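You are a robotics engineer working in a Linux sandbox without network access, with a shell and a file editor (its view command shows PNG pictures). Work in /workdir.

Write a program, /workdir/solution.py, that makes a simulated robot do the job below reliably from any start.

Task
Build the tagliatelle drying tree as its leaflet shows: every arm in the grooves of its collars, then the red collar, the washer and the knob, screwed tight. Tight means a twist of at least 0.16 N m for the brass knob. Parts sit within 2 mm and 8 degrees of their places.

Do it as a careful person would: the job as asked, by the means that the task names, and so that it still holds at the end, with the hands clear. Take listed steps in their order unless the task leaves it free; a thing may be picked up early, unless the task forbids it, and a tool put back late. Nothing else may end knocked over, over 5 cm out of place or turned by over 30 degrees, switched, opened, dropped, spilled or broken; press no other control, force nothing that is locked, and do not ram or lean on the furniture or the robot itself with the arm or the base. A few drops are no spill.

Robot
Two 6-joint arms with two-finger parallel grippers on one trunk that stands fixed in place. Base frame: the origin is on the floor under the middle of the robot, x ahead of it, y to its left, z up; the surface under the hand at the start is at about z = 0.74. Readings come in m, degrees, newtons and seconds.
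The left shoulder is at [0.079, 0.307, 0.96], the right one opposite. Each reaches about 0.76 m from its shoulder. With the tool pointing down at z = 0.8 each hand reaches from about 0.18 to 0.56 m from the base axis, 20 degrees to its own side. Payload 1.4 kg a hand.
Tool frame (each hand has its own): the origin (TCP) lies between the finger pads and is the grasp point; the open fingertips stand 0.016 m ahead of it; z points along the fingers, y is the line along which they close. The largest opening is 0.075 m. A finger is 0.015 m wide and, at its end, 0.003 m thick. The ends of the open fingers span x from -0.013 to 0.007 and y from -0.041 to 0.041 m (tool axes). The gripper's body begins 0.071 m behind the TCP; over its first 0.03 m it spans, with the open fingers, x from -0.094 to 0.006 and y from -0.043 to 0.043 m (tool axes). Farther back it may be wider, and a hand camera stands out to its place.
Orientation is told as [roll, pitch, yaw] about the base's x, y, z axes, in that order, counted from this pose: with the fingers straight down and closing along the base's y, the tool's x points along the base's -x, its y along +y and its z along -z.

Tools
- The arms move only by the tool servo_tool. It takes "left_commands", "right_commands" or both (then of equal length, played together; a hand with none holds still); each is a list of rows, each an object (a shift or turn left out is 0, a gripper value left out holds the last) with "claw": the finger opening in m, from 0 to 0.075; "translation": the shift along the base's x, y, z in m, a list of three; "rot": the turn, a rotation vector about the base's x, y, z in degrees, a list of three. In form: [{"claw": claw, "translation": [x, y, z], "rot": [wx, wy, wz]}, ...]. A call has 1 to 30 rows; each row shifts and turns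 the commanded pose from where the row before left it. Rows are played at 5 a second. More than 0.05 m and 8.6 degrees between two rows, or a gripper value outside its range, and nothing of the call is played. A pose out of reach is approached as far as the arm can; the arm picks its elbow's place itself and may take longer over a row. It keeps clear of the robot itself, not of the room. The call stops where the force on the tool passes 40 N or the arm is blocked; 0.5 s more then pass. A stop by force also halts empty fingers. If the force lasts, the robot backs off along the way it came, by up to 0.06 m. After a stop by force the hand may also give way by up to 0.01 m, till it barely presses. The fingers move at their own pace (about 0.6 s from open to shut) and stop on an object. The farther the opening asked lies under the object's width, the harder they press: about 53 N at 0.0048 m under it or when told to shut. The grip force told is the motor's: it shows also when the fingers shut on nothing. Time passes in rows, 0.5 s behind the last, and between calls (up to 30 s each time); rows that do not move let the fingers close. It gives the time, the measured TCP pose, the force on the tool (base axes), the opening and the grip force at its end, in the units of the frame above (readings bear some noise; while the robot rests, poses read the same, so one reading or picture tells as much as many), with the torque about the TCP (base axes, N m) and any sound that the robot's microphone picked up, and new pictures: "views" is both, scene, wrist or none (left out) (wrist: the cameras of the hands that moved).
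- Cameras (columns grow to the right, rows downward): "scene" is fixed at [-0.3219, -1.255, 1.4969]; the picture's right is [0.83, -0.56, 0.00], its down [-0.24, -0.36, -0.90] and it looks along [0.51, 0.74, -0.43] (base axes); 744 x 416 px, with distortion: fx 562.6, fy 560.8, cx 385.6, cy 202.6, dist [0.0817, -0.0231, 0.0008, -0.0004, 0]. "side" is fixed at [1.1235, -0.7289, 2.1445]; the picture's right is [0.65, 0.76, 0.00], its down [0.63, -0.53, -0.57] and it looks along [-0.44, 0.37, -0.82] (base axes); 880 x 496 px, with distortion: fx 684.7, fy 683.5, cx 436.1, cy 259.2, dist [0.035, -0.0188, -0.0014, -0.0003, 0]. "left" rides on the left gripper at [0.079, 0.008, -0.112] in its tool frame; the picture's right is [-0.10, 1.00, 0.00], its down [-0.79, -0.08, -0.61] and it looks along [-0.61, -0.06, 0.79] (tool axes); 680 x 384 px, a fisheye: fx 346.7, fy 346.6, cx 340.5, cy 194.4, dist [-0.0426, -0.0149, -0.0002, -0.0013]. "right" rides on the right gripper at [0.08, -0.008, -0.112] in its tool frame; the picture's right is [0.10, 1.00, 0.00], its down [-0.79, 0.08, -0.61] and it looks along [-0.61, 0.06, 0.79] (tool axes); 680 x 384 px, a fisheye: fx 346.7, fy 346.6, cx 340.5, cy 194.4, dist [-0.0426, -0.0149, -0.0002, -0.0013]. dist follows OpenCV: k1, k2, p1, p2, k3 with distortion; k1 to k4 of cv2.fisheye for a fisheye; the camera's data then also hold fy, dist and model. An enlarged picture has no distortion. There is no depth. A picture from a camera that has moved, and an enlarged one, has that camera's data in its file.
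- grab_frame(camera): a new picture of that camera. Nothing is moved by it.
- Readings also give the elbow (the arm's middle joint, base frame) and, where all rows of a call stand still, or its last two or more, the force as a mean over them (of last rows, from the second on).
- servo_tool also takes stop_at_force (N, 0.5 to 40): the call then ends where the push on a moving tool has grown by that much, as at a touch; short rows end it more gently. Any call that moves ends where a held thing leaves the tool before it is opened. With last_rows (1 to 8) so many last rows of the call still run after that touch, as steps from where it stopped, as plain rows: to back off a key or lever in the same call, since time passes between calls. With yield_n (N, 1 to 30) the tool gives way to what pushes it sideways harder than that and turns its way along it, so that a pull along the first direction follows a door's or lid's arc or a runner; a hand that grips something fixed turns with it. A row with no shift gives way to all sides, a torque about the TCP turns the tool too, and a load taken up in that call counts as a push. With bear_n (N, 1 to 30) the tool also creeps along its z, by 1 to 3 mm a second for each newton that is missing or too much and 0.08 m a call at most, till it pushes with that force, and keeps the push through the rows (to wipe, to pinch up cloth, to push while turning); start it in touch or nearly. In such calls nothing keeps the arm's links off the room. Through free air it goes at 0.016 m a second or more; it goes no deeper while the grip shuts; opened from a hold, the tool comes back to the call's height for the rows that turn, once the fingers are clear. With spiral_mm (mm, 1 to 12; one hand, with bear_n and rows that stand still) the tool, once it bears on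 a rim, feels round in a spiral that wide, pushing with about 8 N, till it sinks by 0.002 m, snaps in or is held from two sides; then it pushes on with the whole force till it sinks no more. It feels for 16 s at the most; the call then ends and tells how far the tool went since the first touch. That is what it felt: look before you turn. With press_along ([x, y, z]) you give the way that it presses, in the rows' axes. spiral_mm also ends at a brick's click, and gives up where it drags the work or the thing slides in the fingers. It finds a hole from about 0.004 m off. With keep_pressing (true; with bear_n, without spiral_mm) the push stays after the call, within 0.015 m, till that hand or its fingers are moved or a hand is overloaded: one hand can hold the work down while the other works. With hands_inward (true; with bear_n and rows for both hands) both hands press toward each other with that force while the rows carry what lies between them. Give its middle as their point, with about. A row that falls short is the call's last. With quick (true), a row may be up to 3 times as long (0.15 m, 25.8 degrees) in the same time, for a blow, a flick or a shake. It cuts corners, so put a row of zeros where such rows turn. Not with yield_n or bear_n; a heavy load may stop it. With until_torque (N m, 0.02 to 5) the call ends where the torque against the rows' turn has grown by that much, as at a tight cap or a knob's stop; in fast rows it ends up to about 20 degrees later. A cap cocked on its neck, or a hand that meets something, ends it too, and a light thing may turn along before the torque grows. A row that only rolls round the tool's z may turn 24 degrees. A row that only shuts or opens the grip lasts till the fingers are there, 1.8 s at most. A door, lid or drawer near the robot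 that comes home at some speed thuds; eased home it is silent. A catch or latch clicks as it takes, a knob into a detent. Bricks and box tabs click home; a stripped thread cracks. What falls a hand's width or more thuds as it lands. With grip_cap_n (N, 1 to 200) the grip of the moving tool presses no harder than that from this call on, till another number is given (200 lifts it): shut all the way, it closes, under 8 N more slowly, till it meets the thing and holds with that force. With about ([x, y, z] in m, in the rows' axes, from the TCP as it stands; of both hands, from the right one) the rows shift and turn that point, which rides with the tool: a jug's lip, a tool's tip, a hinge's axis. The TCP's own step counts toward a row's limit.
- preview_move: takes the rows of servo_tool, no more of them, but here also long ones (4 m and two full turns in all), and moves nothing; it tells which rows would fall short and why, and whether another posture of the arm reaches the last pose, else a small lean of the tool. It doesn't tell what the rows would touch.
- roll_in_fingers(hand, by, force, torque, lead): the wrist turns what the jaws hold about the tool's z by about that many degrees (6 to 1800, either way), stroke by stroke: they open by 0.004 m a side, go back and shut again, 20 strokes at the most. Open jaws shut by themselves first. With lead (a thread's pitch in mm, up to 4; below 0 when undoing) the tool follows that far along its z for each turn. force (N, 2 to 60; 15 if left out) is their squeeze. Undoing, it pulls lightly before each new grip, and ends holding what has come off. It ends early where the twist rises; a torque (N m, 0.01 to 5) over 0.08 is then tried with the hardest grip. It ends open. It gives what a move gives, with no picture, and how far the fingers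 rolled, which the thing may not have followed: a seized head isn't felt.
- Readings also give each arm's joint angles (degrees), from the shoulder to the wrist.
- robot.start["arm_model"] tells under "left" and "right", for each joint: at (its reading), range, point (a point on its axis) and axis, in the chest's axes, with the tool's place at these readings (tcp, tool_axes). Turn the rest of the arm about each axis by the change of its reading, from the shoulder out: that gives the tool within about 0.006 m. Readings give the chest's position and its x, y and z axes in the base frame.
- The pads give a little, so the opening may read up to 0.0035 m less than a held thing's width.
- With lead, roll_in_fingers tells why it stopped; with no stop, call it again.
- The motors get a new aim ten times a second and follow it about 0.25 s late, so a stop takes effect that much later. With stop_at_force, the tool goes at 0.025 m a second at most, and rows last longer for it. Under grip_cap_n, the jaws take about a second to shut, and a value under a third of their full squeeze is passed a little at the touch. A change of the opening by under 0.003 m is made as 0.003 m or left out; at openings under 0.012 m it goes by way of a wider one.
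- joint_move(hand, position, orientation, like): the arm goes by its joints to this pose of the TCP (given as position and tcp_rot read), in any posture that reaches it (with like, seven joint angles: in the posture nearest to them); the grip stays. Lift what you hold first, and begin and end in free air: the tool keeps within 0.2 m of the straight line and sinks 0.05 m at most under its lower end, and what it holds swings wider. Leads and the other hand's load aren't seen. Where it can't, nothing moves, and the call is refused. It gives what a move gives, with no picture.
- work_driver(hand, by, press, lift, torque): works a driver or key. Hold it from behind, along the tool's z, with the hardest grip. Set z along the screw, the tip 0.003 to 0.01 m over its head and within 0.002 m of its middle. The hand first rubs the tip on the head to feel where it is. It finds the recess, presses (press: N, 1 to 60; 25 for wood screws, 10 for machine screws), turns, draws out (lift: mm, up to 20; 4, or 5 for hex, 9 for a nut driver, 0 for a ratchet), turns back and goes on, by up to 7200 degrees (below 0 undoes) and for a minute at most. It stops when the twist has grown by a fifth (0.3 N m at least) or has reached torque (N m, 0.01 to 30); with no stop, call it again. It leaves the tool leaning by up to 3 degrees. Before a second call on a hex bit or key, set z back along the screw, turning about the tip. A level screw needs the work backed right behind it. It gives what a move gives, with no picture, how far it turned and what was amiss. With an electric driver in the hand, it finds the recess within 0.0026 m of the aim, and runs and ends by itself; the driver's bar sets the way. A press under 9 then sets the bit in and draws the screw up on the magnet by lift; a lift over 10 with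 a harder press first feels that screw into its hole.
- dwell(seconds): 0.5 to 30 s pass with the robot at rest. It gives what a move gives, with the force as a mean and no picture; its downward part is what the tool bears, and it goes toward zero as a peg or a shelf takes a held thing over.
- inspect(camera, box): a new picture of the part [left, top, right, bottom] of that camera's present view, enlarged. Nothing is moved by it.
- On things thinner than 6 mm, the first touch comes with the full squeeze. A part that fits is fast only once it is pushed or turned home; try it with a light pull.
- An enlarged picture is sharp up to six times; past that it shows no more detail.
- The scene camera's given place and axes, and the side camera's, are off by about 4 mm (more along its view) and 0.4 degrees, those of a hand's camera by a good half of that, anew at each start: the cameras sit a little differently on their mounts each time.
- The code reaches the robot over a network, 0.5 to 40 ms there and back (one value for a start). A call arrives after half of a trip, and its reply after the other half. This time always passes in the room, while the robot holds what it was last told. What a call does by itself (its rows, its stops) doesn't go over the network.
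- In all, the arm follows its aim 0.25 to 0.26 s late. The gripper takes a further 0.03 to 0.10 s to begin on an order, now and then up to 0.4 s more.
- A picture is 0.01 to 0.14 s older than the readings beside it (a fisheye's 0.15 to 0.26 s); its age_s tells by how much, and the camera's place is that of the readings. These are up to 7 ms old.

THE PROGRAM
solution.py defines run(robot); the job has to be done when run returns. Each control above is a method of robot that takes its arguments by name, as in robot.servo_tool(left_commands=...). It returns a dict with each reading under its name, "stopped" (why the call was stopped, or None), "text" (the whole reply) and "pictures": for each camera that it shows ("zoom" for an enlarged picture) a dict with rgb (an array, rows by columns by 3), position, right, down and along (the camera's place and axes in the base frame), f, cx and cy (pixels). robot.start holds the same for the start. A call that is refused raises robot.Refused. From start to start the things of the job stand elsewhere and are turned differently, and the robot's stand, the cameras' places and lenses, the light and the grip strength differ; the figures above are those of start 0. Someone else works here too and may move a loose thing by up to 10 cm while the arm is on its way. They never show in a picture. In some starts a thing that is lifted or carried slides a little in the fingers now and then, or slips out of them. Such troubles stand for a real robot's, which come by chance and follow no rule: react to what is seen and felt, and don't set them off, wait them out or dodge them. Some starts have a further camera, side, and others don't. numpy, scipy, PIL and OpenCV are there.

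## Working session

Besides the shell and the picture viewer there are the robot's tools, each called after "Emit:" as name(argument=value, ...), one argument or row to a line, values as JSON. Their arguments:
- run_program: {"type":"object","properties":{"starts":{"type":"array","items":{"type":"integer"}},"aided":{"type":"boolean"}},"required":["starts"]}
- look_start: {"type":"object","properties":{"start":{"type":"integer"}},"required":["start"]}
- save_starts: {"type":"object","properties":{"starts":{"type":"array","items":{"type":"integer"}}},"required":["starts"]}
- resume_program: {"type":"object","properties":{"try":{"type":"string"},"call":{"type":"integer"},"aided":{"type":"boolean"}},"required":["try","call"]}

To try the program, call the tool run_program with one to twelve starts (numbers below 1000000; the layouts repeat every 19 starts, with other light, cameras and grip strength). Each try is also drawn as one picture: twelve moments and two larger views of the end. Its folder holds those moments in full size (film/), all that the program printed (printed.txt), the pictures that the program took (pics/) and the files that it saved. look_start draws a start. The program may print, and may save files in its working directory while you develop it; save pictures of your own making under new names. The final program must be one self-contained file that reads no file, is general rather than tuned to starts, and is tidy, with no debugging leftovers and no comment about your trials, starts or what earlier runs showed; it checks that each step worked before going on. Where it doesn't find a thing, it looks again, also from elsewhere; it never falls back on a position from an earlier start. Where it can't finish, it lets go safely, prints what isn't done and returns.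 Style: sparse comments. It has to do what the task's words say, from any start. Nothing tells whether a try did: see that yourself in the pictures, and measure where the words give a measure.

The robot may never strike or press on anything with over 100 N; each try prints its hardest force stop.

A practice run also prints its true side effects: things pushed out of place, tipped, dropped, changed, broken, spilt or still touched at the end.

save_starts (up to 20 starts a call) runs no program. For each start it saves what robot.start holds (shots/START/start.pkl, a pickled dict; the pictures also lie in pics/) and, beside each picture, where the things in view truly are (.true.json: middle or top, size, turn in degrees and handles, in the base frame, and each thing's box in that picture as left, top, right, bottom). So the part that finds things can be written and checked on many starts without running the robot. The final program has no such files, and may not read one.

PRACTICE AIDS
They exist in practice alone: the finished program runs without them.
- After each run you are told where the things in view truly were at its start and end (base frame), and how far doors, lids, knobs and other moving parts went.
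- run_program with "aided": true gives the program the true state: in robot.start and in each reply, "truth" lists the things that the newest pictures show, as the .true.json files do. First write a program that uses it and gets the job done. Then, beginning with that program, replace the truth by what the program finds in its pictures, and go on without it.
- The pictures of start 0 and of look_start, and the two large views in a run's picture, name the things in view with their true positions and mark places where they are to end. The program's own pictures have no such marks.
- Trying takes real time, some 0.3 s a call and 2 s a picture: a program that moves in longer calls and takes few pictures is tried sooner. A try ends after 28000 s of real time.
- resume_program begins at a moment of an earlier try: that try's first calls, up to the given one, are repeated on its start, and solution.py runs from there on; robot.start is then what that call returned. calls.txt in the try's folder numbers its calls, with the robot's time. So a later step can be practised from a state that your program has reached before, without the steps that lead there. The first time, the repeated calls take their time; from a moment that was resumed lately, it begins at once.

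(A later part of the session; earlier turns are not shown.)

```bash
cd /workdir; python3 w/final.py v; sed -n 1,420p solution.py
```

```text
undefined []
unused ['_', '__init__']
2102 lines; 0 over 120
"""Builds the tagliatelle drying tree.

Each arm is calibrated against the tree's foot with its own camera. Parts are
located by fitting their shapes to picture edges, on the table, in the fingers
and on the rod. Lengths are in metres, angles in radians.
"""
from collections import deque
from contextlib import suppress
from functools import lru_cache
from itertools import groupby, product

import cv2
import numpy as np
from scipy.spatial.transform import Rotation

MM = 1e-3
DEG = np.pi / 180
UP = np.array([0.0, 0.0, 1.0])
TABLE = 0.74

FOOT_RADIUS = 85 * MM
FIRST_SEAT = 118 * MM
ROD_TIP = 273 * MM
COLLAR_RADIUS = 21 * MM
GROOVE_WIDTH = 25 * MM
GROOVE_DEPTH = 3 * MM
TWIST = 30 * DEG
PITCH = 1.25 * MM
BRACE_RADIUS = 112 * MM
# Aims for one try after another at the rod's tip, along the hand's heading.
ASIDES = np.array([-0.3, -0.3, -1.5, 0.8, -2.6]) * MM
# The leans of the fingers that keep gripper and camera off the table.
LEANS = np.linspace(-35, 52, 13) * DEG
# Finger sections in mm: z, x on the camera's side, x on the far side, inner and outer face.
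FINGER = [(-55, 6.3, -72.7, 5.0, 25.4), (-11.2, 5.8, -28.3, 0.6, 7.6), (15, 6.0, -6.4, 0.0, 2.75)]


class Setback(Exception):
    """A step did not work."""


class Missing(Setback):
    """A whole search has come to nothing."""


# ---------------------------------------------------------------- poses

def turn(vector):
    return Rotation.from_rotvec(vector).as_matrix()


def turn_of(matrix):
    return Rotation.from_matrix(matrix).as_rotvec()


def pose(place=(0, 0, 0), axes=None):
    T = np.eye(4)
    T[:3, 3] = place
    if axes is not None:
        T[:3, :3] = axes
    return T


def upright(place, yaw=0.0):
    return pose(place, turn(UP * yaw))


def inverse(T):
    return pose(-T[:3, 3] @ T[:3, :3], T[:3, :3].T)


def apply(T, points):
    return np.asarray(points) @ T[:3, :3].T + T[:3, 3]


def nudged(T, step):
    """T shifted by step[:3] and turned by step[3:] about its own origin."""
    return pose(T[:3, 3] + step[:3], turn(step[3:]) @ T[:3, :3])


def shifted(T, shift):
    return pose(T[:3, 3] + shift, T[:3, :3])


def gap(A, B):
    """The step that takes B to A."""
    return np.r_[A[:3, 3] - B[:3, 3], turn_of(A[:3, :3] @ B[:3, :3].T)]


def lever(arm):
    """How a pose step at one point shows at a point that lies `arm` from it."""
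    L = np.eye(6)
    L[:3, 3:] = np.cross(arm, np.eye(3))
    return L


def tool_axes(heading, lean):
    """Fingers leaning from straight down toward the heading, closing level."""
    return turn(UP * heading) @ turn([0, -lean, 0]) @ np.diag([-1.0, 1.0, -1.0])


def flat(angle):
    return np.array([np.cos(angle), np.sin(angle), 0.0])


def bearing(vector):
    return np.arctan2(vector[1], vector[0])


def wrap(angle, period=np.pi):
    return (angle + period / 2) % period - period / 2


def yaw_of(T):
    return bearing(T[:3, 0])


def tilt_of(T):
    return np.arccos(np.clip(T[2, 2], -1, 1))


def fallen(T):
    return tilt_of(T) > 25 * DEG


def heading_of(tool):
    return bearing(np.cross(tool[:3, 1], UP))


def backed_off(tool, back=15 * MM, up=35 * MM):
    return shifted(tool, UP * up - flat(heading_of(tool)) * back)


def length(v):
    return np.linalg.norm(v, axis=-1)


def unit(v):
    return v / (length(v)[..., None] + 1e-12)


# ---------------------------------------------------------------- shapes

def circle(radius, start=0.0, end=2 * np.pi, count=48):
    a = np.linspace(start, end, count, endpoint=end - start < 6)
    return radius * np.c_[np.cos(a), np.sin(a)]


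class Shape:
    """Convex pieces, and the edges of theirs that can show in a picture."""

    def __init__(self):
        self.pieces = []
        self.edges = np.zeros((0, 4, 3))
        self.sharp = np.zeros(0, bool)

    def loft(self, rings, marked=None):
        a = np.asarray(rings, float)
        b = np.roll(a, -1, 1)
        side = unit(np.cross(b[:-1] - a[1:], b[1:] - a[:-1]))
        for k, faces in enumerate(side):
            normals = np.vstack([faces, UP, -UP])
            self.pieces.append((normals, (normals @ a[k:k + 2].reshape(-1, 3).T).max(1)))
        faces = np.concatenate([[0 * a[0] - UP], side, [0 * a[0] + UP]])
        self.add_edges(a, b, faces[:-1], faces[1:], np.repeat(np.arange(len(a)) == marked, a.shape[1]))
        self.add_edges(a[:-1], a[1:], np.roll(side, 1, 1), side)
        return self

    def add_edges(self, a, b, n1, n2, sharp=False):
        new = np.stack(np.broadcast_arrays(a, b, n1, n2), -2).reshape(-1, 4, 3)
        crease = (new[:, 2] * new[:, 3]).sum(1) < 0.45
        self.edges = np.vstack([self.edges, new])
        self.sharp = np.r_[self.sharp, crease | sharp]

    def prism(self, outline, low, high):
        return self.loft([np.c_[outline, np.full(len(outline), z)] for z in (low, high)])

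    def turned(self, profile, count=48):
        return self.loft([np.c_[circle(r * MM, count=count), np.full(count, z * MM)] for r, z in profile])

    def hole(self, radius, z, facing=1):
        ring = np.c_[circle(radius, count=24), np.full(24, z)]
        self.add_edges(ring, np.roll(ring, -1, 0), UP * facing, UP * facing, sharp=True)
        return self

    def shoulders(self, low, high, yaw):
        half = np.arccos(GROOVE_WIDTH / 2 / COLLAR_RADIUS)
        for a in (yaw + np.pi / 2, yaw - np.pi / 2):
            self.prism(circle(COLLAR_RADIUS, a - half, a + half, 15), low, high)
        return self

    def hides(self, points, eye, grow):
        hidden = np.zeros(len(points), bool)
        for normals, offsets in self.pieces:
            along = (eye - points) @ normals.T
            t = (offsets + grow - points @ normals.T) / np.where(along == 0, 1e-12, along)
            enter = np.where(along < 0, t, 0).max(1)
            leave = np.where(along >= 0, t, 1).min(1)
            hidden |= np.maximum(enter, 0) < np.minimum(leave, 1)
        return hidden

    def distance(self, points):
        return min((points @ normals.T - offsets).max(1).min() for normals, offsets in self.pieces)

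    def cloud(self, spacing=4 * MM):
        points = np.vstack([np.linspace(a, b, int(length(b - a) / spacing) + 2) for a, b, _, _ in self.edges])
        return points[np.unique(np.rint(points / spacing), axis=0, return_index=True)[1]]

    def join(self, other, T):
        for normals, offsets in other.pieces:
            normals = normals @ T[:3, :3].T
            self.pieces.append((normals, offsets + normals @ T[:3, 3]))
        edges = other.edges @ T[:3, :3].T
        edges[:, :2] += T[:3, 3]
        self.edges, self.sharp = np.vstack([self.edges, edges]), np.r_[self.sharp, other.sharp]
        return self

    def outline(self, eye, count, in_view):
        """Visible edge points: places, directions, and outward normals (zero on creases)."""
        a, b, n1, n2 = self.edges.transpose(1, 0, 2)
        front1, front2 = ((eye - a) * n1).sum(1) > 0, ((eye - a) * n2).sum(1) > 0
        rim = front1 != front2
        seen = length(np.cross(unit(a - eye), unit(b - eye))) * (rim | front1 & self.sharp)
        total = np.cumsum(seen)
        at = (np.arange(8 * count) + 0.5) / (8 * count) * total[-1]
        k = np.searchsorted(total, at)
        points = b[k] + (a[k] - b[k]) * ((total[k] - at) / (seen[k] + 1e-12))[:, None]
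        keep = np.flatnonzero(in_view(points))
        keep = keep[::len(keep) // count + 1]
        keep = keep[~self.hides(points[keep], eye, -0.1 * MM)]
        return points[keep], unit(b - a)[k][keep], ((n1 + n2) * rim[:, None])[k][keep]


def collar_shape(height, grooved):
    top = height - GROOVE_DEPTH * grooved
    shape = Shape().prism(circle(COLLAR_RADIUS), GROOVE_DEPTH, top).shoulders(0, GROOVE_DEPTH, 0)
    shape.hole(5.7 * MM, top).hole(5.7 * MM, GROOVE_DEPTH, -1)
    return shape.shoulders(top, height, TWIST) if grooved else shape


def slab(long, wide, corner, height):
    def outline(inset, z):
        arcs = [circle(corner - inset, k * np.pi / 2, (k + 1) * np.pi / 2, 6) + np.multiply(side, middle)
                for k, side in enumerate([(1, 1), (-1, 1), (-1, -1), (1, -1)])]
        return np.c_[np.vstack(arcs), np.full(24, z)] * MM

    middle = [long / 2 - corner, wide / 2 - corner]
    return Shape().loft([outline(0.45, 0), outline(0, 0.7), outline(0, height - 0.7), outline(0.45, height)], marked=2)


def foot_shape(grooved):
    shape = Shape().turned([(84, 2), (85, 3), (85, 22.4), (84, 25), (81.5, 26)], 72)
    shape.turned([(30, 26), (30, 32), (19.5, 37.5), (14, 70), (16, 97.7), (21, 106), (21, FIRST_SEAT / MM)], 32)
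    shape.turned([(4, FIRST_SEAT / MM), (4, 271), (2.8, 273)], 24)
    return shape.shoulders(FIRST_SEAT, FIRST_SEAT + GROOVE_DEPTH, 0) if grooved else shape


@lru_cache(50)
def gripper_shape(opening):
    shape = Shape()
    for side in (1, -1):
        shape.loft([(np.array([[near, inner, z], [near, outer, z], [far, outer, z], [far, inner, z]]) * MM
                     + [0, opening / 2, 0])[::side] * [1, side, 1] for z, near, far, inner, outer in FINGER])
    shape.pieces.append((np.vstack([np.eye(3), -np.eye(3)]), np.array([9, 66, -54, 94, 66, 200]) * MM))
    return shape


class Kind:
    """A kind of part. Its origin is the middle of its underside; grip is where the TCP holds it.

    Each tint gives ranges of log brightness, red over green and green over blue against the table's.
    """

    def __init__(self, name, shape, size, rise, grip, squeeze, *tints):
        self.name, self.shape, self.squeeze, self.tints = name, shape, squeeze, tints
        self.long, self.width, self.height = np.multiply(size, MM)
        self.rise, self.grip = rise * MM, np.array([-grip[0], 0, grip[1]]) * MM
        self.cloud, self.middle, self.gain = shape.cloud(), UP * self.height / 2, 1

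    def lowest(self, T):
        return apply(T, self.cloud)[:, 2].min()


WHITE = [(0.1, 2), (0.08, 0.24), (-0.24, -0.05)]
ARM = Kind("arm", slab(260, 24, 5.9, 8).hole(4.6 * MM, 8 * MM), (260, 24, 8), 5, (60, 11.5), 60,
           [(0.05, 1.2), (0.28, 0.44), (0.1, 0.32)])
COLLAR = Kind("collar", collar_shape(22 * MM, True), (42, 42, 22), 19, (3, 21), 25,
              [(-1.2, 0.4), (0.46, 0.72), (0.1, 0.36)])
RED = Kind("red collar", collar_shape(15 * MM, False), (42, 42, 15), 15, (3, 20), 25,
           [(-1.5, 0.5), (0.78, 1.5), (-0.2, 0.12)])
WASHER = Kind("washer", Shape().turned([(12, 0), (12, 1.7)], 72).hole(4.35 * MM, 1.7 * MM),
              (24, 24, 1.7), 1.7, (6.5, 11), 40, [(-0.6, 2), *WHITE[1:]])
KNOB = Kind("knob", Shape().turned([(10, 0), (10, 7)]).turned(
    [(14.3, 7), (16.2, 7.8), (17, 9.7), (17, 20.5), (16.5, 21.8), (15.2, 22.3)]).hole(4.2 * MM, 0, -1),
    (34, 34, 22.3), 22.3, (3, 23), 25, [(-1, 2), (0.12, 0.5), (0.3, 1.3)], [(0.5, 2), (0.1, 0.3), (0.02, 0.3)])
TRAY = Kind("tray", slab(240, 220, 10, 17), (240, 220, 17), 0, (0, 0), 0, WHITE)
KNOB.middle = UP * 14 * MM
WASHER.gain = 2  # Steel on the white tray has faint edges.
TRAY.cloud = np.vstack([TRAY.cloud, slab(233, 213, 7, 17).cloud()])
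PEG = Kind("peg", Shape().turned([(7, -9), (7, 0)], 12), (14, 14, 0), 0, (0, 0), 0)
STEPS = [ARM, COLLAR] * 5 + [ARM, RED, WASHER, KNOB]
TOP_ARM = STEPS.index(RED) - 1
FOOT, PLAIN_FOOT = foot_shape(True), foot_shape(False)
ARM_HOLE = Shape().hole(4.6 * MM, 8 * MM)
ROD = Shape().turned([(3.9, -60), (3.9, -2), (2.8, 0)], 24)
HAND_CLOUD = np.vstack([gripper_shape(0).cloud(8 * MM), [0.095, 0, -0.112], [0.08, 0.02, -0.112], [0.08, -0.02, -0.112],
                        apply(pose([-0.042, 0, -0.2]), slab(104, 132, 10, 146).cloud(15 * MM))])
FOOT_CLOUD = FOOT.cloud(7 * MM)


# ---------------------------------------------------------------- seeing

FINEST = 0.1 * MM
CONTRAST = np.array([[1 / 3, 2, 0], [1 / 3, -2, 1.5], [1 / 3, 0, -1.5]])


class View:
    """An enlarged hand-camera picture with the camera's pose."""

    def __init__(self, rgb, focal, centre, camera):
        self.focal, self.centre, self.camera = focal, np.asarray(centre), camera
        self.size = np.array(rgb.shape[1::-1])
        smooth = cv2.GaussianBlur(rgb.astype(np.float32), (0, 0), 0.7) + 12
        self.tones = np.dstack([smooth, cv2.GaussianBlur(smooth, (0, 0), 4)])
        self.blockers, self.gain = [], 1

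    @property
    def eye(self):
        return self.camera[:3, 3]

    def move_to(self, tool, mount):
        self.camera, self.blockers = tool @ mount, [(self.blockers[0][0], tool)]

    def pixels(self, points):
        p = (points - self.eye) @ self.camera[:3, :3]
        return p[..., :2] / np.maximum(p[..., 2:], 1e-3) * self.focal + self.centre

    def inside(self, pixels, margin=3):
        return ((pixels > margin) & (pixels < self.size - margin)).all(-1)

    def sample(self, image, pixels):
        at = pixels.astype(np.float32)
        return cv2.remap(image, at[..., 0], at[..., 1], cv2.INTER_LINEAR, borderMode=cv2.BORDER_REPLICATE)

    def colours(self):
        """Log brightness about the picture's median, log red over green, log green over blue."""
        r, g, b = np.log(self.tones[..., :3] - 8).transpose(2, 0, 1)
        return g - np.median(g), r - g, g - b

    def clear(self, points, others=(), grow=0.7 * MM):
        free = self.inside(self.pixels(points))
        for shape, T in [*self.blockers, *others]:
            back = inverse(T)
            free[free] = ~shape.hides(apply(back, points[free]), apply(back, self.eye), grow)
        return free

    def contour(self, shape, T, others=(), count=400):
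        """Edge pixels of a shape at T, steps across the edges, and their motion in such steps per pose step."""
        in_view = lambda points: self.inside(self.pixels(apply(T, points)))
        points, tangents, outward = shape.outline(apply(inverse(T), self.eye), count, in_view)
        points = apply(T, points)
        keep = self.clear(points, others)
        points, tangents, outward = points[keep], tangents[keep] @ T[:3, :3].T, outward[keep] @ T[:3, :3].T
        at = self.pixels(points)
        normal = unit(self.pixels(points + 1e-5 * tangents) - at)[:, ::-1] * [-1, 1]
        slope = np.stack([((self.pixels(points + 1e-6 * e) - at) * normal).sum(1) for e in np.eye(3)], 1) / 1e-6
        step = np.where((slope * outward).sum(1) < 0, -1, 1) * np.maximum(length(slope) * FINEST, 1)
        slope = slope / step[:, None]
        return at, normal * step[:, None], np.c_[slope, np.cross(points - T[:3, 3], slope)]

    def edge_strength(self, at, normal, reach):
        steps = np.arange(-reach - 1, reach + 2)[None, :, None] * normal[:, None]
        side = normal[:, None, ::-1] * [-1, 1]
        strip = np.mean([self.sample(self.tones, at[:, None] + steps + k * side) for k in (-3, -1.5, 0, 1.5, 3)], 0)
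        change = (strip[:, 2:, :3] - strip[:, :-2, :3]) / strip[:, 1:-1, 3:]
        return self.gain * length(change @ CONTRAST) * self.inside(at[:, None] + steps[:, 1:-1], 1)


class Fit:
    """A pose with its information matrix; support is the share of the contour found in the picture."""

    def __init__(self, T, info=None, support=0.0, span=0.0):
        self.T, self.info, self.support = T, info, support
        self.evidence = (support - 0.45) * span


def best_fit(*fits):
    return max(fits, key=lambda f: f.support)


def spread(shift, tilt, yaw, height=None):
    """Pose covariance from deviations in mm and degrees."""
    return np.diag(np.square([shift * MM, shift * MM, (shift if height is None else height) * MM,
                              tilt * DEG, tilt * DEG, yaw * DEG]))


def along(ray, shift):
    """Pose covariance of a shift along a ray."""
    return np.pad(np.outer(ray, ray), (0, 3)) * shift ** 2


def edge_peaks(strength, keep=4):
    left, mid, right = strength[:, :-2], strength[:, 1:-1], strength[:, 2:]
    peak = np.where((mid > left) & (mid >= right), mid, 0)
    fine = np.clip(0.5 * (right - left) / np.maximum(2 * mid - left - right, 1e-6), -0.5, 0.5)
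    k = np.argsort(-peak, 1)[:, :keep]
    peak = np.take_along_axis(peak, k, 1)
    weight = peak ** 2 / (peak ** 2 + 0.07 ** 2) * np.sqrt(peak / (peak[:, :1] + 1e-6))
    return k + np.take_along_axis(fine, k, 1) - (mid.shape[1] - 1) / 2, weight


def search(view, shape, T, cov, others):
    """The pose within the spread cov whose contour lies best on edges."""
    at, normal, J = view.contour(shape, T, others, 250)
    if len(at) < 15:
        return T
    root = np.linalg.cholesky(cov)
    J = J @ root
    wide = np.percentile(length(J), 80)
    reach = int(np.clip(3 * wide, 6, 110))
```

```bash
cd /workdir; cat src/60_job.py
```

```text
# ---------------------------------------------------------------- the job

# Where a hand looks the table over from: place (y to its own side), heading and lean.
LOOKOUTS = [((0.36, 0.35, 1.0), 0, 27), ((0.36, 0.36, 1.0), 0, 3), ((0.42, 0.46, 0.97), 10, 25),
            ((0.36, 0.22, 1.03), -25, 30), ((0.34, 0.2, 1.02), -25, 3), ((0.5, 0.3, 1.05), -30, 40)]


def around(place, radius, low, high):
    return place + np.vstack([ring(radius, low), ring(radius, high)])


def grip_pose(kind, place, heading, lean, back=0.0, up=0.0):
    return pose(apply(upright(place, heading), kind.grip + [-back, 0, up]), tool_axes(heading, lean))


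def finger_level(tool):
    return apply(tool, [[6 * MM, 0, 15 * MM], [-6.4 * MM, 0, 15 * MM]])[:, 2].min()


def knob_grip(place, heading):
    return grip_pose(KNOB, place, heading, 52 * DEG, up=-2 * MM)


def tipping(T):
    """The tilt of a part as a motion about its origin; a slight one is taken for none."""
    axes = turn(np.cross(UP, T[:3, 2]) * (tilt_of(T) > 5 * DEG))
    return pose(T[:3, 3], axes) @ pose(-T[:3, 3])


def upset(kind, T):
    """How far a part is from standing; some are the same either way up."""
    return abs(wrap(tilt_of(T))) if kind in (COLLAR, WASHER) else tilt_of(T)


class Job:
    def __init__(self, robot):
        self.hands = self.left, self.right = Hand(robot, "left"), Hand(robot, "right")
        self.left.other, self.right.other = self.right, self.left
        self.tree = None
        self.things = []
        self.failed = []
        self.dropped = set()
        self.taken = None
        self.unsure = False
        self.twist = 0.0

    def obstacles(self, without=None):
        return np.vstack([self.tree.cloud()] + [apply(t.T, t.kind.cloud) for t in self.things if t is not without])

    def floor(self, place):
        """The height over the table of what lies under a place."""
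        if length((place - self.tree.place)[:2]) < FOOT_RADIUS:
            return 26 * MM
        return 5 * MM * any(thing.kind is TRAY and thing.covers(place, -4 * MM) for thing in self.things)

    def go_to_lookout(self, hand, lookout):
        place, heading, lean = lookout
        side = np.sign(hand.shoulder[1])
        target = hand.standpoint(np.multiply(place, [1, side, 1]), side * heading * DEG, lean * DEG, self.obstacles())
        if target is not None and length(gap(target, hand.tool)) > 0.04:
            hand.travel(target, self.obstacles(), None if hand.load else 0.075)

    def park(self, hand):
        self.go_to_lookout(hand, LOOKOUTS[0])
        hand.regain_aim()

    def survey(self, hand):
        """Renews what is known of the loose things in the hand's view. Returns those seen."""
        view, others = hand.look(), self.tree.shapes()
        layout, seen = Layout(view, others), []
        for kind in [TRAY, *dict.fromkeys(STEPS[self.tree.level:])]:
            found = [thing for thing in layout.find(kind, self.floor, kind in self.dropped)
                     if min(length((thing.place - h.shoulder)[:2]) for h in self.hands) < 0.71]
            gone = lambda old: (view.clear(apply(old.T, kind.cloud[::7]), others).mean() > 0.8
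                                or any(thing.covers(old.place) for thing in found))
            self.things = [old for old in self.things if old.kind is not kind or not gone(old)] + found
            seen += found
        snap('survey', view, [(t.kind.shape, t.T) for t in seen])  # dev
        say('survey', ' '.join(f'{t.kind.name[0]}{t.merit:.2f}' for t in seen))  # dev
        return seen

    # ------------------------------------------------------------ getting ready

    def calibrate(self, hand):
        side = np.sign(hand.shoulder[1])
        fingers = []

        def look():
            view = hand.look()
            (shape, tool), view.blockers = view.blockers[0], []
            seen = fit(view, shape, tool, spread(3, 0.25, 0.25))
            if seen.support > 0.45:
                fingers.append(gap(inverse(seen.T) @ view.camera, mount))
                hand.mount = nudged(mount, np.median(fingers, 0))
            view.camera, view.blockers = tool @ hand.mount, [(shape, tool)]
            return view

        mount = hand.mount
        for heading, lean in ((30, 27), (10, 35), (50, 20), (30, 45)):
            hand.move(pose([0.3, side * 0.17, 1.0], tool_axes(-side * heading * DEG, lean * DEG)), rest=3, claw=0.075)
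            view = look()
            seen = find_foot(view)
            if seen:
                break
        else:
            raise Setback("the foot of the tree was not found")
        calibration = Calibration(hand, seen.T[:3, 3])
        calibration.add(view, seen)
        views = [view]
        for swing, back, height, lean in ((0, 150, 190, 20), (35, 110, 160, 35), (-35, 110, 160, 35), (0, 180, 110, 25),
                                          (-30, 70, 240, 35), (0, 50, 290, 40), (30, 70, 240, 35), (0, 80, 160, 50)):
            place = calibration.foot[:3, 3]
            heading = hand.radial(place) + swing * DEG
            spot = place + (UP * height - flat(heading) * back) * MM
            target = hand.standpoint(spot, heading, lean * DEG, FOOT_CLOUD + place)
            if target is None:
                continue
            hand.travel(target, FOOT_CLOUD + place)
            view = look()
            seen = fit_widely(view, PLAIN_FOOT, *calibration.predict(view))
            seen = seen if seen.support > 0.55 else find_foot(view)
            if seen:
                snap('cal', view, [(PLAIN_FOOT, seen.T)])  # dev
                calibration.add(view, seen)
                views.append(view)
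        if len(calibration.sightings) < 5:
            raise Setback(f"the {hand.side} arm could not be calibrated on the foot")
        say('calibrated', hand.side, calibration.foot[:2, 3] * 1e3, calibration.misfit(), '\n   fingers', np.std(fingers, 0)[:3] * 1e3, np.median(fingers, 0)[:3] * 1e3, 'wrist', np.degrees(hand.chain.error[8:11]), 'tool', hand.chain.error[17:20] * 1e3)  # dev
        for view in views:
            view.move_to(hand.chain.true(view.joints), hand.mount)
        return calibration.foot[:3, 3], views

    def better_place(self, views):
        """A free place for the foot at which both hands reach the rod's tip with room to turn."""
        grid, here = table_grid(5 * MM), self.tree.place
        free = length(grid - here) < FOOT_RADIUS + 8 * MM
        for view in views:
            _, red, _ = view.colours()
            at = view.pixels(grid)
            free |= (view.sample(red, at) < -0.09) & view.inside(at)
        free = cv2.medianBlur(free.astype(np.uint8), 5)
        room = cv2.distanceTransform(free, cv2.DIST_L2, 5) * 5 * MM
        cell = lambda points: tuple(np.moveaxis(np.rint((points - grid[0, 0]) / (5 * MM)).astype(int)[..., :2], -1, 0))
        passable = np.all([room[cell(here + (grid - here) * t)] > FOOT_RADIUS + 6 * MM * t for t in (0.3, 0.6, 1)], 0)
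        beyond = sum(np.maximum(length((grid - hand.shoulder)[..., :2]) - reach, 0)
                     for hand, reach in ((self.right, 0.525), (self.left, 0.57)))
        cost = length(grid - here) + 5 * beyond + 2 * np.maximum(0.115 - room, 0)
        cost[~passable] = np.inf
        cost[cell(here)] = 5 * beyond[cell(here)] - 0.06
        cv2.imwrite('dbg/room.png', np.dstack([free * 255, passable * 255, room * 1500]).clip(0, 255).astype(np.uint8))  # dev
        return grid[np.unravel_index(cost.argmin(), cost.shape)]

    def slide_foot(self, goal):
        hand, tree = self.right, self.tree
        radial = hand.radial(tree.place)
        heading = radial + np.clip(wrap(bearing(tree.place - goal) - radial), -20 * DEG, 20 * DEG)
        offset = UP * 50 * MM - flat(heading) * 6 * MM
        grip = pose(tree.place + offset, tool_axes(heading, 56 * DEG))
        hand.travel(backed_off(grip, 50 * MM, 25 * MM), self.obstacles(), 0.075)
        self.find_tree(hand)
        grip = pose(tree.place + offset, grip[:3, :3])
        hand.move(backed_off(grip, 0, 8 * MM), grip, speed=0.05, rest=2)
        hand.fingers(0, 200)
        end, aim, way = shifted(grip, goal - tree.place), grip, unit(goal - tree.place)
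        for _ in range(10):
            miss = (end - hand.tool)[:3, 3] * [1, 1, 0]
            if miss @ way < 8 * MM or hand.opening < 0.02:
                break
            poses = [shifted(aim, miss * min(1, 0.035 / length(miss)) * share) for share in np.linspace(0, 1, 7)[1:]]
            hand.follow(hand.path(poses), rest=1, free=False)
            aim = poses[-1]
            say('drag', mmdeg(gap(hand.tool, end)), hand.force, hand.opening)  # dev
        hand.relax()
        tree.place = tree.place + (hand.tool - grip)[:3, 3] * [1, 1, 0]
        hand.fingers(0.075)
        hand.move(backed_off(hand.tool, 0, 10 * MM), backed_off(hand.tool, 70 * MM, 50 * MM), speed=0.08, rest=2)
        self.find_tree(hand, 6)

    def find_tree(self, hand, shift=2):
        view = hand.look()
        seen = self.tree.sight(view, shift=shift)
        snap('tree', view, [(PLAIN_FOOT, seen.T)])  # dev
        say(f'tree {seen.support:.2f}', (seen.T[:3, 3] - self.tree.place) * 1e3, truth('foot'))  # dev
        if seen.support < 0.5:
            raise Setback("the tree is not where it was")
        self.tree.place = np.r_[seen.T[:2, 3], TABLE]

    def check_tree(self, hand):
        """Makes sure of the tree's place and turn, from afar; it may have been moved."""
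        tree = self.tree
        for swing in (0, -25, 25):
            heading = hand.radial(tree.place) + swing * DEG
            target = hand.standpoint(tree.place + UP * 0.27 - flat(heading) * 0.22, heading, 25 * DEG, tree.cloud())
            if target is None:
                continue
            hand.travel(target, self.obstacles())
            view = hand.look()
            seen = best_fit(tree.sight(view, shift=3), tree.sight(view, shift=6, place=spot_foot(view)[0]))
            snap('checktree', view, [(PLAIN_FOOT, seen.T)])  # dev
            say(f'check tree {seen.support:.2f}', (seen.T[:3, 3] - tree.place) * 1e3, truth('foot'))  # dev
            if seen.support > 0.55:
                break
        else:
            raise Setback("the tree was not found again")
        moved = length((seen.T[:3, 3] - tree.place)[:2]) > 5 * MM
        if moved:
            tree.place = np.r_[seen.T[:2, 3], TABLE]
        if tree.level:
            tree.follow_turn(view, seen.T)
        elif moved:
            tree.yaw = None
        return moved

    def find_groove(self, hand):
        tree, yaws = self.tree, []
        self.park(hand.other)
        for swing in (-25, 25, 0, -45, 45):
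            heading = hand.radial(tree.place) + swing * DEG
            target = hand.standpoint(tree.seat + (UP * 70 - flat(heading) * 45) * MM, heading, 40 * DEG, tree.cloud())
            if target is None:
                continue
            hand.travel(target, self.obstacles())
            view = hand.look(around(tree.seat, 32 * MM, -25 * MM, 12 * MM))
            cov = jitter(view, tree.place, 0.5, 0.05) + spread(0.1, 0.02, 3)
            seen = fit_any_yaw(view, FOOT, tree.sight(view).T, cov)
            snap('groove', view, [(FOOT, seen.T)])  # dev
            say(f'groove {seen.support:.2f}', wrap(yaw_of(seen.T)) / DEG, truth('foot'))  # dev
            yaw = yaw_of(seen.T)
            close = [wrap(other - yaw) for other in yaws if abs(wrap(other - yaw)) < 2 * DEG]
            if close:
                tree.yaw = yaw + np.mean(close + [0])
                return
            yaws.append(yaw)
        raise Setback("the groove of the foot could not be made out")

    def ready_right_hand(self):
        self.tree = None
        self.left.move(pose([0.3, 0.4, 0.99], tool_axes(0, 10 * DEG)))
        place, views = self.calibrate(self.right)
        self.tree = Tree(place)
        self.park(self.right)
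        self.survey(self.right)
        goal = self.better_place(views)
        say('foot to', goal, 'from', place)  # dev
        if length(goal - place) > 10 * MM:
            self.slide_foot(goal)

    def ready_left_hand(self):
        self.park(self.right)
        place, _ = self.calibrate(self.left)
        say('left sees', (place - self.tree.place) * 1e3)  # dev
        if length(self.tree.place - place) > 40 * MM:
            raise Setback("the hands disagree on the tree's place")
        self.left.chain.error[:3] += self.tree.place - place
        self.park(self.left)
        if self.check_tree(self.right):
            raise Setback("the tree has been moved")
```

```bash
cd /workdir; cat src/62_pick.py; grep -n "#" solution.py | grep -v "^.*# ---"
```

```text
    # ------------------------------------------------------------ picking

    def tried(self, thing):
        """The headings from which taking a thing has failed."""
        return [heading for place, heading in self.failed if length(place - thing.place) < 20 * MM]

    def best_thing(self, kind, things):
        def cost(thing):
            trouble = len(self.tried(thing)) + fallen(thing.T)
            return length(thing.place - self.tree.place) + 0.25 * trouble + 4 * max(0.58 - thing.merit, 0)

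        return min((thing for thing in things if thing.kind is kind), key=cost, default=None)

    def search(self, kind):
        """A loose part of the kind, from memory or from one lookout after another."""
        first = self.left if kind is ARM else self.right
        for hand, lookout in product((first, first.other), LOOKOUTS):
            thing = self.best_thing(kind, self.things)
            if thing and thing.merit > 0.5:
                return thing
            self.park(hand.other)
            self.go_to_lookout(hand, lookout)
            self.survey(hand)
        return self.best_thing(kind, self.things)

    def fetch(self, kind):
        """Finds a part of the kind and picks it up. Returns the hand that holds it."""
        sights = deque([(0.16 if kind is ARM else 0.12, 20), (0.17, 10), (0.17, 35)])
        for _ in range(8):
            old = self.search(kind)
            if old is None:
                break
            hand = self.left if old.place[1] > (-0.12 if kind is ARM else 0.1) else self.right
            self.park(hand.other)
            views = (hand.standpoint(old.place + UP * height, hand.radial(old.place), lean * DEG, self.obstacles())
                     for height, lean in sights)
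            target = next((T for T in views if T is not None), None)
            if target is not None:
                hand.travel(target, self.obstacles(), 0.075)
            self.things.remove(old)
            thing = self.best_thing(kind, [t for t in self.survey(hand) if length(t.place - old.place) < 0.04])
            if thing:
                self.pick(hand, thing)
                if not fallen(self.taken[1]):
                    return hand
                self.stand_up(hand)
            else:
                sights.rotate(-1)
        self.dropped.add(kind)
        raise Missing(f"no {kind.name} was found")

    def standing_grasps(self, hand, thing):
        """Ways to take a part for the rod: cost, spare opening, tool pose, and the pose that it needs over the rod."""
        tree, kind, place = self.tree, thing.kind, thing.place
        radial, ahead, tip = hand.radial(place), hand.radial(tree.place), tipping(thing.T)
        headings = radial + np.arange(-90, 91, 10) * DEG
        changes = [(0, 0, 22), (0, 0, 12), (5, 0, 12), (5, 4, 10), (0, 7, 10), (6, 7, 14)]
        if kind is ARM:
            lengthwise = radial + wrap(yaw_of(thing.T) - radial)
            headings = [lengthwise, lengthwise - np.pi * np.sign(lengthwise - radial)]
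            changes = [(0, 0, 18), (0, 0, 10)]
        floor = TABLE + self.floor(place)
        if kind is WASHER:
            changes = [(-2.5 * (place[2] < floor + 4 * MM), 0, spare) for spare in (22, 12)]
        for lean, (rank, (back, up, spare)) in product(np.arange(30, 59, 4) * DEG, enumerate(np.multiply(changes, MM))):
            lowest = finger_level(grip_pose(kind, place, 0, lean))
            up = max(up, floor - 1.5 * MM - lowest)
            if lowest + up > place[2] + max(kind.height - 4 * MM, 0):
                continue
            on_top = grip_pose(kind, tree.tip + UP * 20 * MM, ahead, lean, back, up)
            for heading in headings:
                cost = abs(lean / DEG - (33 if kind is WASHER else 42)) / 10 + rank / 2 + abs(heading - radial) / 2
                if kind in (COLLAR, RED):
                    across = wrap(heading - yaw_of(thing.T))
                    cost += 4 * max(abs(wrap(tree.wanted() + across - ahead)) - 25 * DEG, 0)
                    cost += 3 * (tree.level < 4 and abs(across) < 22 * DEG)
                yield cost, spare, tip @ grip_pose(kind, place, heading, lean, back, up), on_top

    def righting_grasps(self, hand, thing):
        """Ways to take a fallen part by its diameter, so that another lean of the fingers raises its axis."""
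        kind, middle, axis = thing.kind, apply(thing.T, thing.kind.middle), thing.T[:3, 2]
        radial = hand.radial(middle)
        headings = bearing(axis) + np.array([0, np.pi]) if axis[2] > -0.97 else radial + np.arange(-60, 61, 20) * DEG
        for heading, lean, back, spare in product(headings, LEANS, (8 * MM, 12 * MM), (22 * MM, 12 * MM)):
            tool = pose(middle, tool_axes(heading, lean)) @ pose(-UP * back)
            tool = shifted(tool, UP * max(kind.lowest(thing.T) + MM - finger_level(tool), 0))
            left = min(upset(kind, pose(axes=tool_axes(0, end)) @ inverse(tool) @ thing.T) for end in LEANS)
            yield left / (15 * DEG) + abs(wrap(heading - radial, 2 * np.pi)) / 2 + 100 * back - 50 * spare, spare, tool

    def plan_grasp(self, hand, thing):
        """The tool pose and opening that leave most room and least to do afterwards."""
        kind, obstacles, tried = thing.kind, self.obstacles(thing), self.tried(thing)
        grasps = self.righting_grasps if fallen(thing.T) else self.standing_grasps
        points, best = apply(thing.T, kind.cloud[::5]), (np.inf, -np.inf, None, None)
        for cost, spare, tool, *later in sorted(grasps(hand, thing), key=lambda grasp: grasp[0]):
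            cost += sum(abs(wrap(heading_of(tool) - heading)) < 15 * DEG for heading in tried)
            if cost >= best[0] or not all(map(hand.reaches, (tool, backed_off(tool), *later))):
                continue
            q, opening = hand.chain.solve(tool), kind.width + spare
            stages = [(0.03, opening), (0.015, opening), *product([0], np.linspace(opening, kind.width, 4))]
            room = min(hand.clearance(backed_off(tool, 0, rise), obstacles, width, q) for rise, width in stages)
            eye = (backed_off(tool) @ hand.mount)[:3, 3]
            hidden = sum(other.hides(points, eye).mean() for other in self.things if other is not thing)
            cost += 600 * max(4 * MM - room, 0) + 1200 * max(1 * MM - room, 0) + 5 * max(hidden - 0.2, 0)
            if cost < best[0]:
                best = (cost, room, tool, opening)
                note = (cost, wrap(heading_of(tool) - hand.radial(thing.place), 2 * np.pi) / DEG, np.arcsin(tool[:3, 2] @ flat(heading_of(tool))) / DEG, opening * 1e3, room * 1e3)  # dev
        if best[2] is None or best[1] < -MM and not tried:
            self.failed.append((thing.place, np.nan))
            raise Setback(f"there is no way to the {kind.name} at {thing.place.round(3)}")
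        say('grasp', np.array(note))  # dev
        return best[2:]

    def look_closely(self, hand, thing):
        kind = thing.kind
        view = hand.look(apply(thing.T, kind.cloud * 1.5))
        view.gain = kind.gain
        cov = spread(3, 6 if kind is KNOB or kind in self.dropped else 1, 3, 3)
        seen, middle = fit_part(view, kind, thing.T, cov), apply(thing.T, kind.middle)
        if fallen(thing.T) and seen.support < 0.6:
            seen = best_fit(seen, fit_part(view, kind, upright(middle - kind.middle, yaw_of(thing.T)), cov))
        if kind in self.dropped and (kind is KNOB or seen.support < 0.6):
            seen = fit_fallen(view, kind, middle, kind.lowest(thing.T), seen)
        snap('close', view, [(kind.shape, seen.T)])  # dev
        say(f'close {seen.support:.2f}', mmdeg(gap(seen.T, thing.T)))  # dev
        if seen.support < 0.45:
            self.things.remove(thing)
            self.failed.append((thing.place, heading_of(hand.tool)))
            raise Setback(f"the {kind.name} is not where it was")
        return seen.T

    def pick(self, hand, thing):
        kind = thing.kind
        for _ in range(3):
            tool, opening = self.plan_grasp(hand, thing)
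            hand.travel(backed_off(tool), self.obstacles(), opening)
            old, T = thing.T, self.look_closely(hand, thing)
            tipped = length((tipping(T) - tipping(old))[:3, 2])
            thing.T = T if tipped > 15 * DEG else pose(old[:3, 3], T[:3, :3])
            twist = wrap(yaw_of(T) - yaw_of(old)) * (kind not in (WASHER, KNOB) and not fallen(T))
            if abs(twist) < 10 * DEG and tipped < 5 * DEG:
                break
        if tipped > 15 * DEG:
            raise Setback(f"how the {kind.name} lies could not be made out")
        tool = upright(T[:3, 3], twist * (kind is ARM)) @ shifted(tool, -old[:3, 3])
        self.failed.append((thing.place, heading_of(tool)))
        hand.move(backed_off(tool, 0, 18 * MM), tool, speed=0.04, rest=2)
        hand.settle(tool, 1.5 * MM, 1.5 * DEG, 2)
        hand.fingers(0, kind.squeeze)
        say('gripped', hand.opening, mmdeg(gap(hand.tool, tool)))  # dev
        if not hand.holds(kind):
            hand.fingers(opening)
            raise Setback(f"the {kind.name} was not gripped")
        held = inverse(hand.tool) @ T
        held[1, 3] = 0
        hand.load, self.taken = (kind, held), (hand.tool, T)
        self.things.remove(thing)
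        if kind is WASHER and kind not in self.dropped:
            self.things.append(Thing(PEG, T, 1))
        hand.move(backed_off(tool, 0, 25 * MM), speed=0.06, rest=2)
        self.feel_load(hand, self.look_at_load(hand))

    def look_at_load(self, hand, *points):
        kind, held = hand.load
        return hand.look(np.vstack([apply(hand.tool @ held, kind.cloud * 1.25), *points]))

    def feel_load(self, hand, view):
        """Measures how the held part sits in the fingers; it may have slid."""
        kind, held = hand.load
        tool = hand.tool
        T, frame = tool @ held, np.kron(np.eye(2), turn(UP * heading_of(tool)))
        L = lever(T[:3, 3] - tool[:3, 3]) @ frame
        seen = Fit(T)
        for slide, side, pitch, good in ((1.5, 0.6, 2, 0.8), (4, 0.7, 7, 0.6), (8, 1.5, 15, 0)):
            sigma = np.repeat([MM, DEG], 3) * [slide, side, slide, 2 * side, pitch, side if kind is ARM else 3]
            other = fit_widely(view, kind.shape, T, L @ np.diag(sigma ** 2) @ L.T, good=0.78, tries=int(slide))
            seen = other if other.support > seen.support + 0.015 else seen
            if seen.support > good:
                break
        snap('load', view, [(kind.shape, seen.T)])  # dev
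        say(f'load {seen.support:.2f}', mmdeg(frame.T @ gap(seen.T, T)), f'tilt {tilt_of(seen.T) / DEG:.1f} open {hand.opening:.4f}')  # dev
        if seen.support < 0.35 or not hand.holds(kind):
            snap('lost', view, [(kind.shape, seen.T)])  # dev
            raise Setback(f"the {kind.name} is not in the fingers as it should be")
        hand.load = (kind, inverse(tool) @ seen.T)
        return seen.T

    def put_back(self, hand):
        """Sets the held part down where it was taken from."""
        (kind, held), (first, home) = hand.load, self.taken
        for share in (1, 0.7, 0.4, 0):
            tool = nudged(first, gap(home @ inverse(held), first) * share)
            tool = shifted(tool, UP * (MM + kind.lowest(home) - kind.lowest(tool @ held)))
            if hand.reaches(tool) and hand.clearance(tool, self.obstacles(), kind.width) > 0:
                break
        self.set_down(hand, tool)

    def stand_up(self, hand):
        """Sets the held part down on a roomy spot, as nearly upright as the hand can."""
        (kind, held), obstacles, options = hand.load, self.obstacles(), []
        spots = [spot for spot in table_grid(15 * MM).reshape(-1, 3)
                 if any(thing.kind is TRAY and thing.covers(spot, -30 * MM) for thing in self.things)]
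        for spot in [apply(self.taken[1], kind.middle), *spots]:
            crowded = max(55 * MM - length((obstacles - spot)[:, :2]).min(), 0)
            cost = 100 * crowded + 10 * abs(length((spot - hand.shoulder)[:2]) - 0.37)
            options += [(cost + abs(swing), spot, hand.radial(spot) + swing) for swing in np.arange(-60, 61, 30) * DEG]
        tilts = [(upset(kind, pose(axes=tool_axes(0, lean)) @ held) / (10 * DEG), lean) for lean in LEANS]
        for (_, spot, heading), (_, lean) in sorted(product(options, tilts), key=lambda pair: pair[0][0] + pair[1][0]):
            tool = pose(axes=tool_axes(heading, lean))
            tool = shifted(tool, spot - apply(tool @ held, kind.middle))
            lowest = min(kind.lowest(tool @ held), finger_level(tool))
            tool = shifted(tool, UP * (TABLE + self.floor(spot) + MM - lowest))
            if (hand.reaches(tool) and hand.reaches(backed_off(tool, 10 * MM, 30 * MM))
                    and hand.clearance(tool, obstacles, kind.width + 0.02, hand.chain.solve(tool)) > 3 * MM):
                say('stand up', spot, (heading - hand.radial(spot)) / DEG, lean / DEG, tilt_of(tool @ held) / DEG)  # dev
                return self.set_down(hand, tool)
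        raise Setback(f"there is no room to stand the {kind.name} up")

    def set_down(self, hand, tool):
        kind, held = hand.load
        hand.travel(backed_off(tool, 10 * MM, 30 * MM), self.obstacles())
        hand.move(backed_off(tool, 0, 12 * MM), tool, speed=0.04, rest=2)
        self.things.append(Thing(kind, tool @ held, 0.6))
        self.let_go(hand, 0, 35 * MM)

    def let_go(self, hand, back=20 * MM, up=20 * MM):
        kind, hand.load = hand.load[0], None
        hand.relax()
        hand.fingers(kind.width + 0.02)
        self.withdraw(hand, back, up)

    def withdraw(self, hand, back, up):
        poses = (backed_off(hand.tool, back + more, up * share) for share in (1, 0.5, 0) for more in (0, 0.015))
        target = next(filter(hand.reaches, poses), None)
        if target is not None:
            hand.move(target, speed=0.08, rest=2)

30:# Aims for one try after another at the rod's tip, along the hand's heading.
32:# The leans of the fingers that keep gripper and camera off the table.
34:# Finger sections in mm: z, x on the camera's side, x on the far side, inner and outer face.
298:WASHER.gain = 2  # Steel on the white tray has faint edges.
519:# The elbow stays short of straight and of folded.
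522:# What the readings miss: base shift, base tilt, joint offsets, sag per N m, gripper shift and turn.
1133:# Where a hand looks the table over from: place (y to its own side), heading and lean.
```

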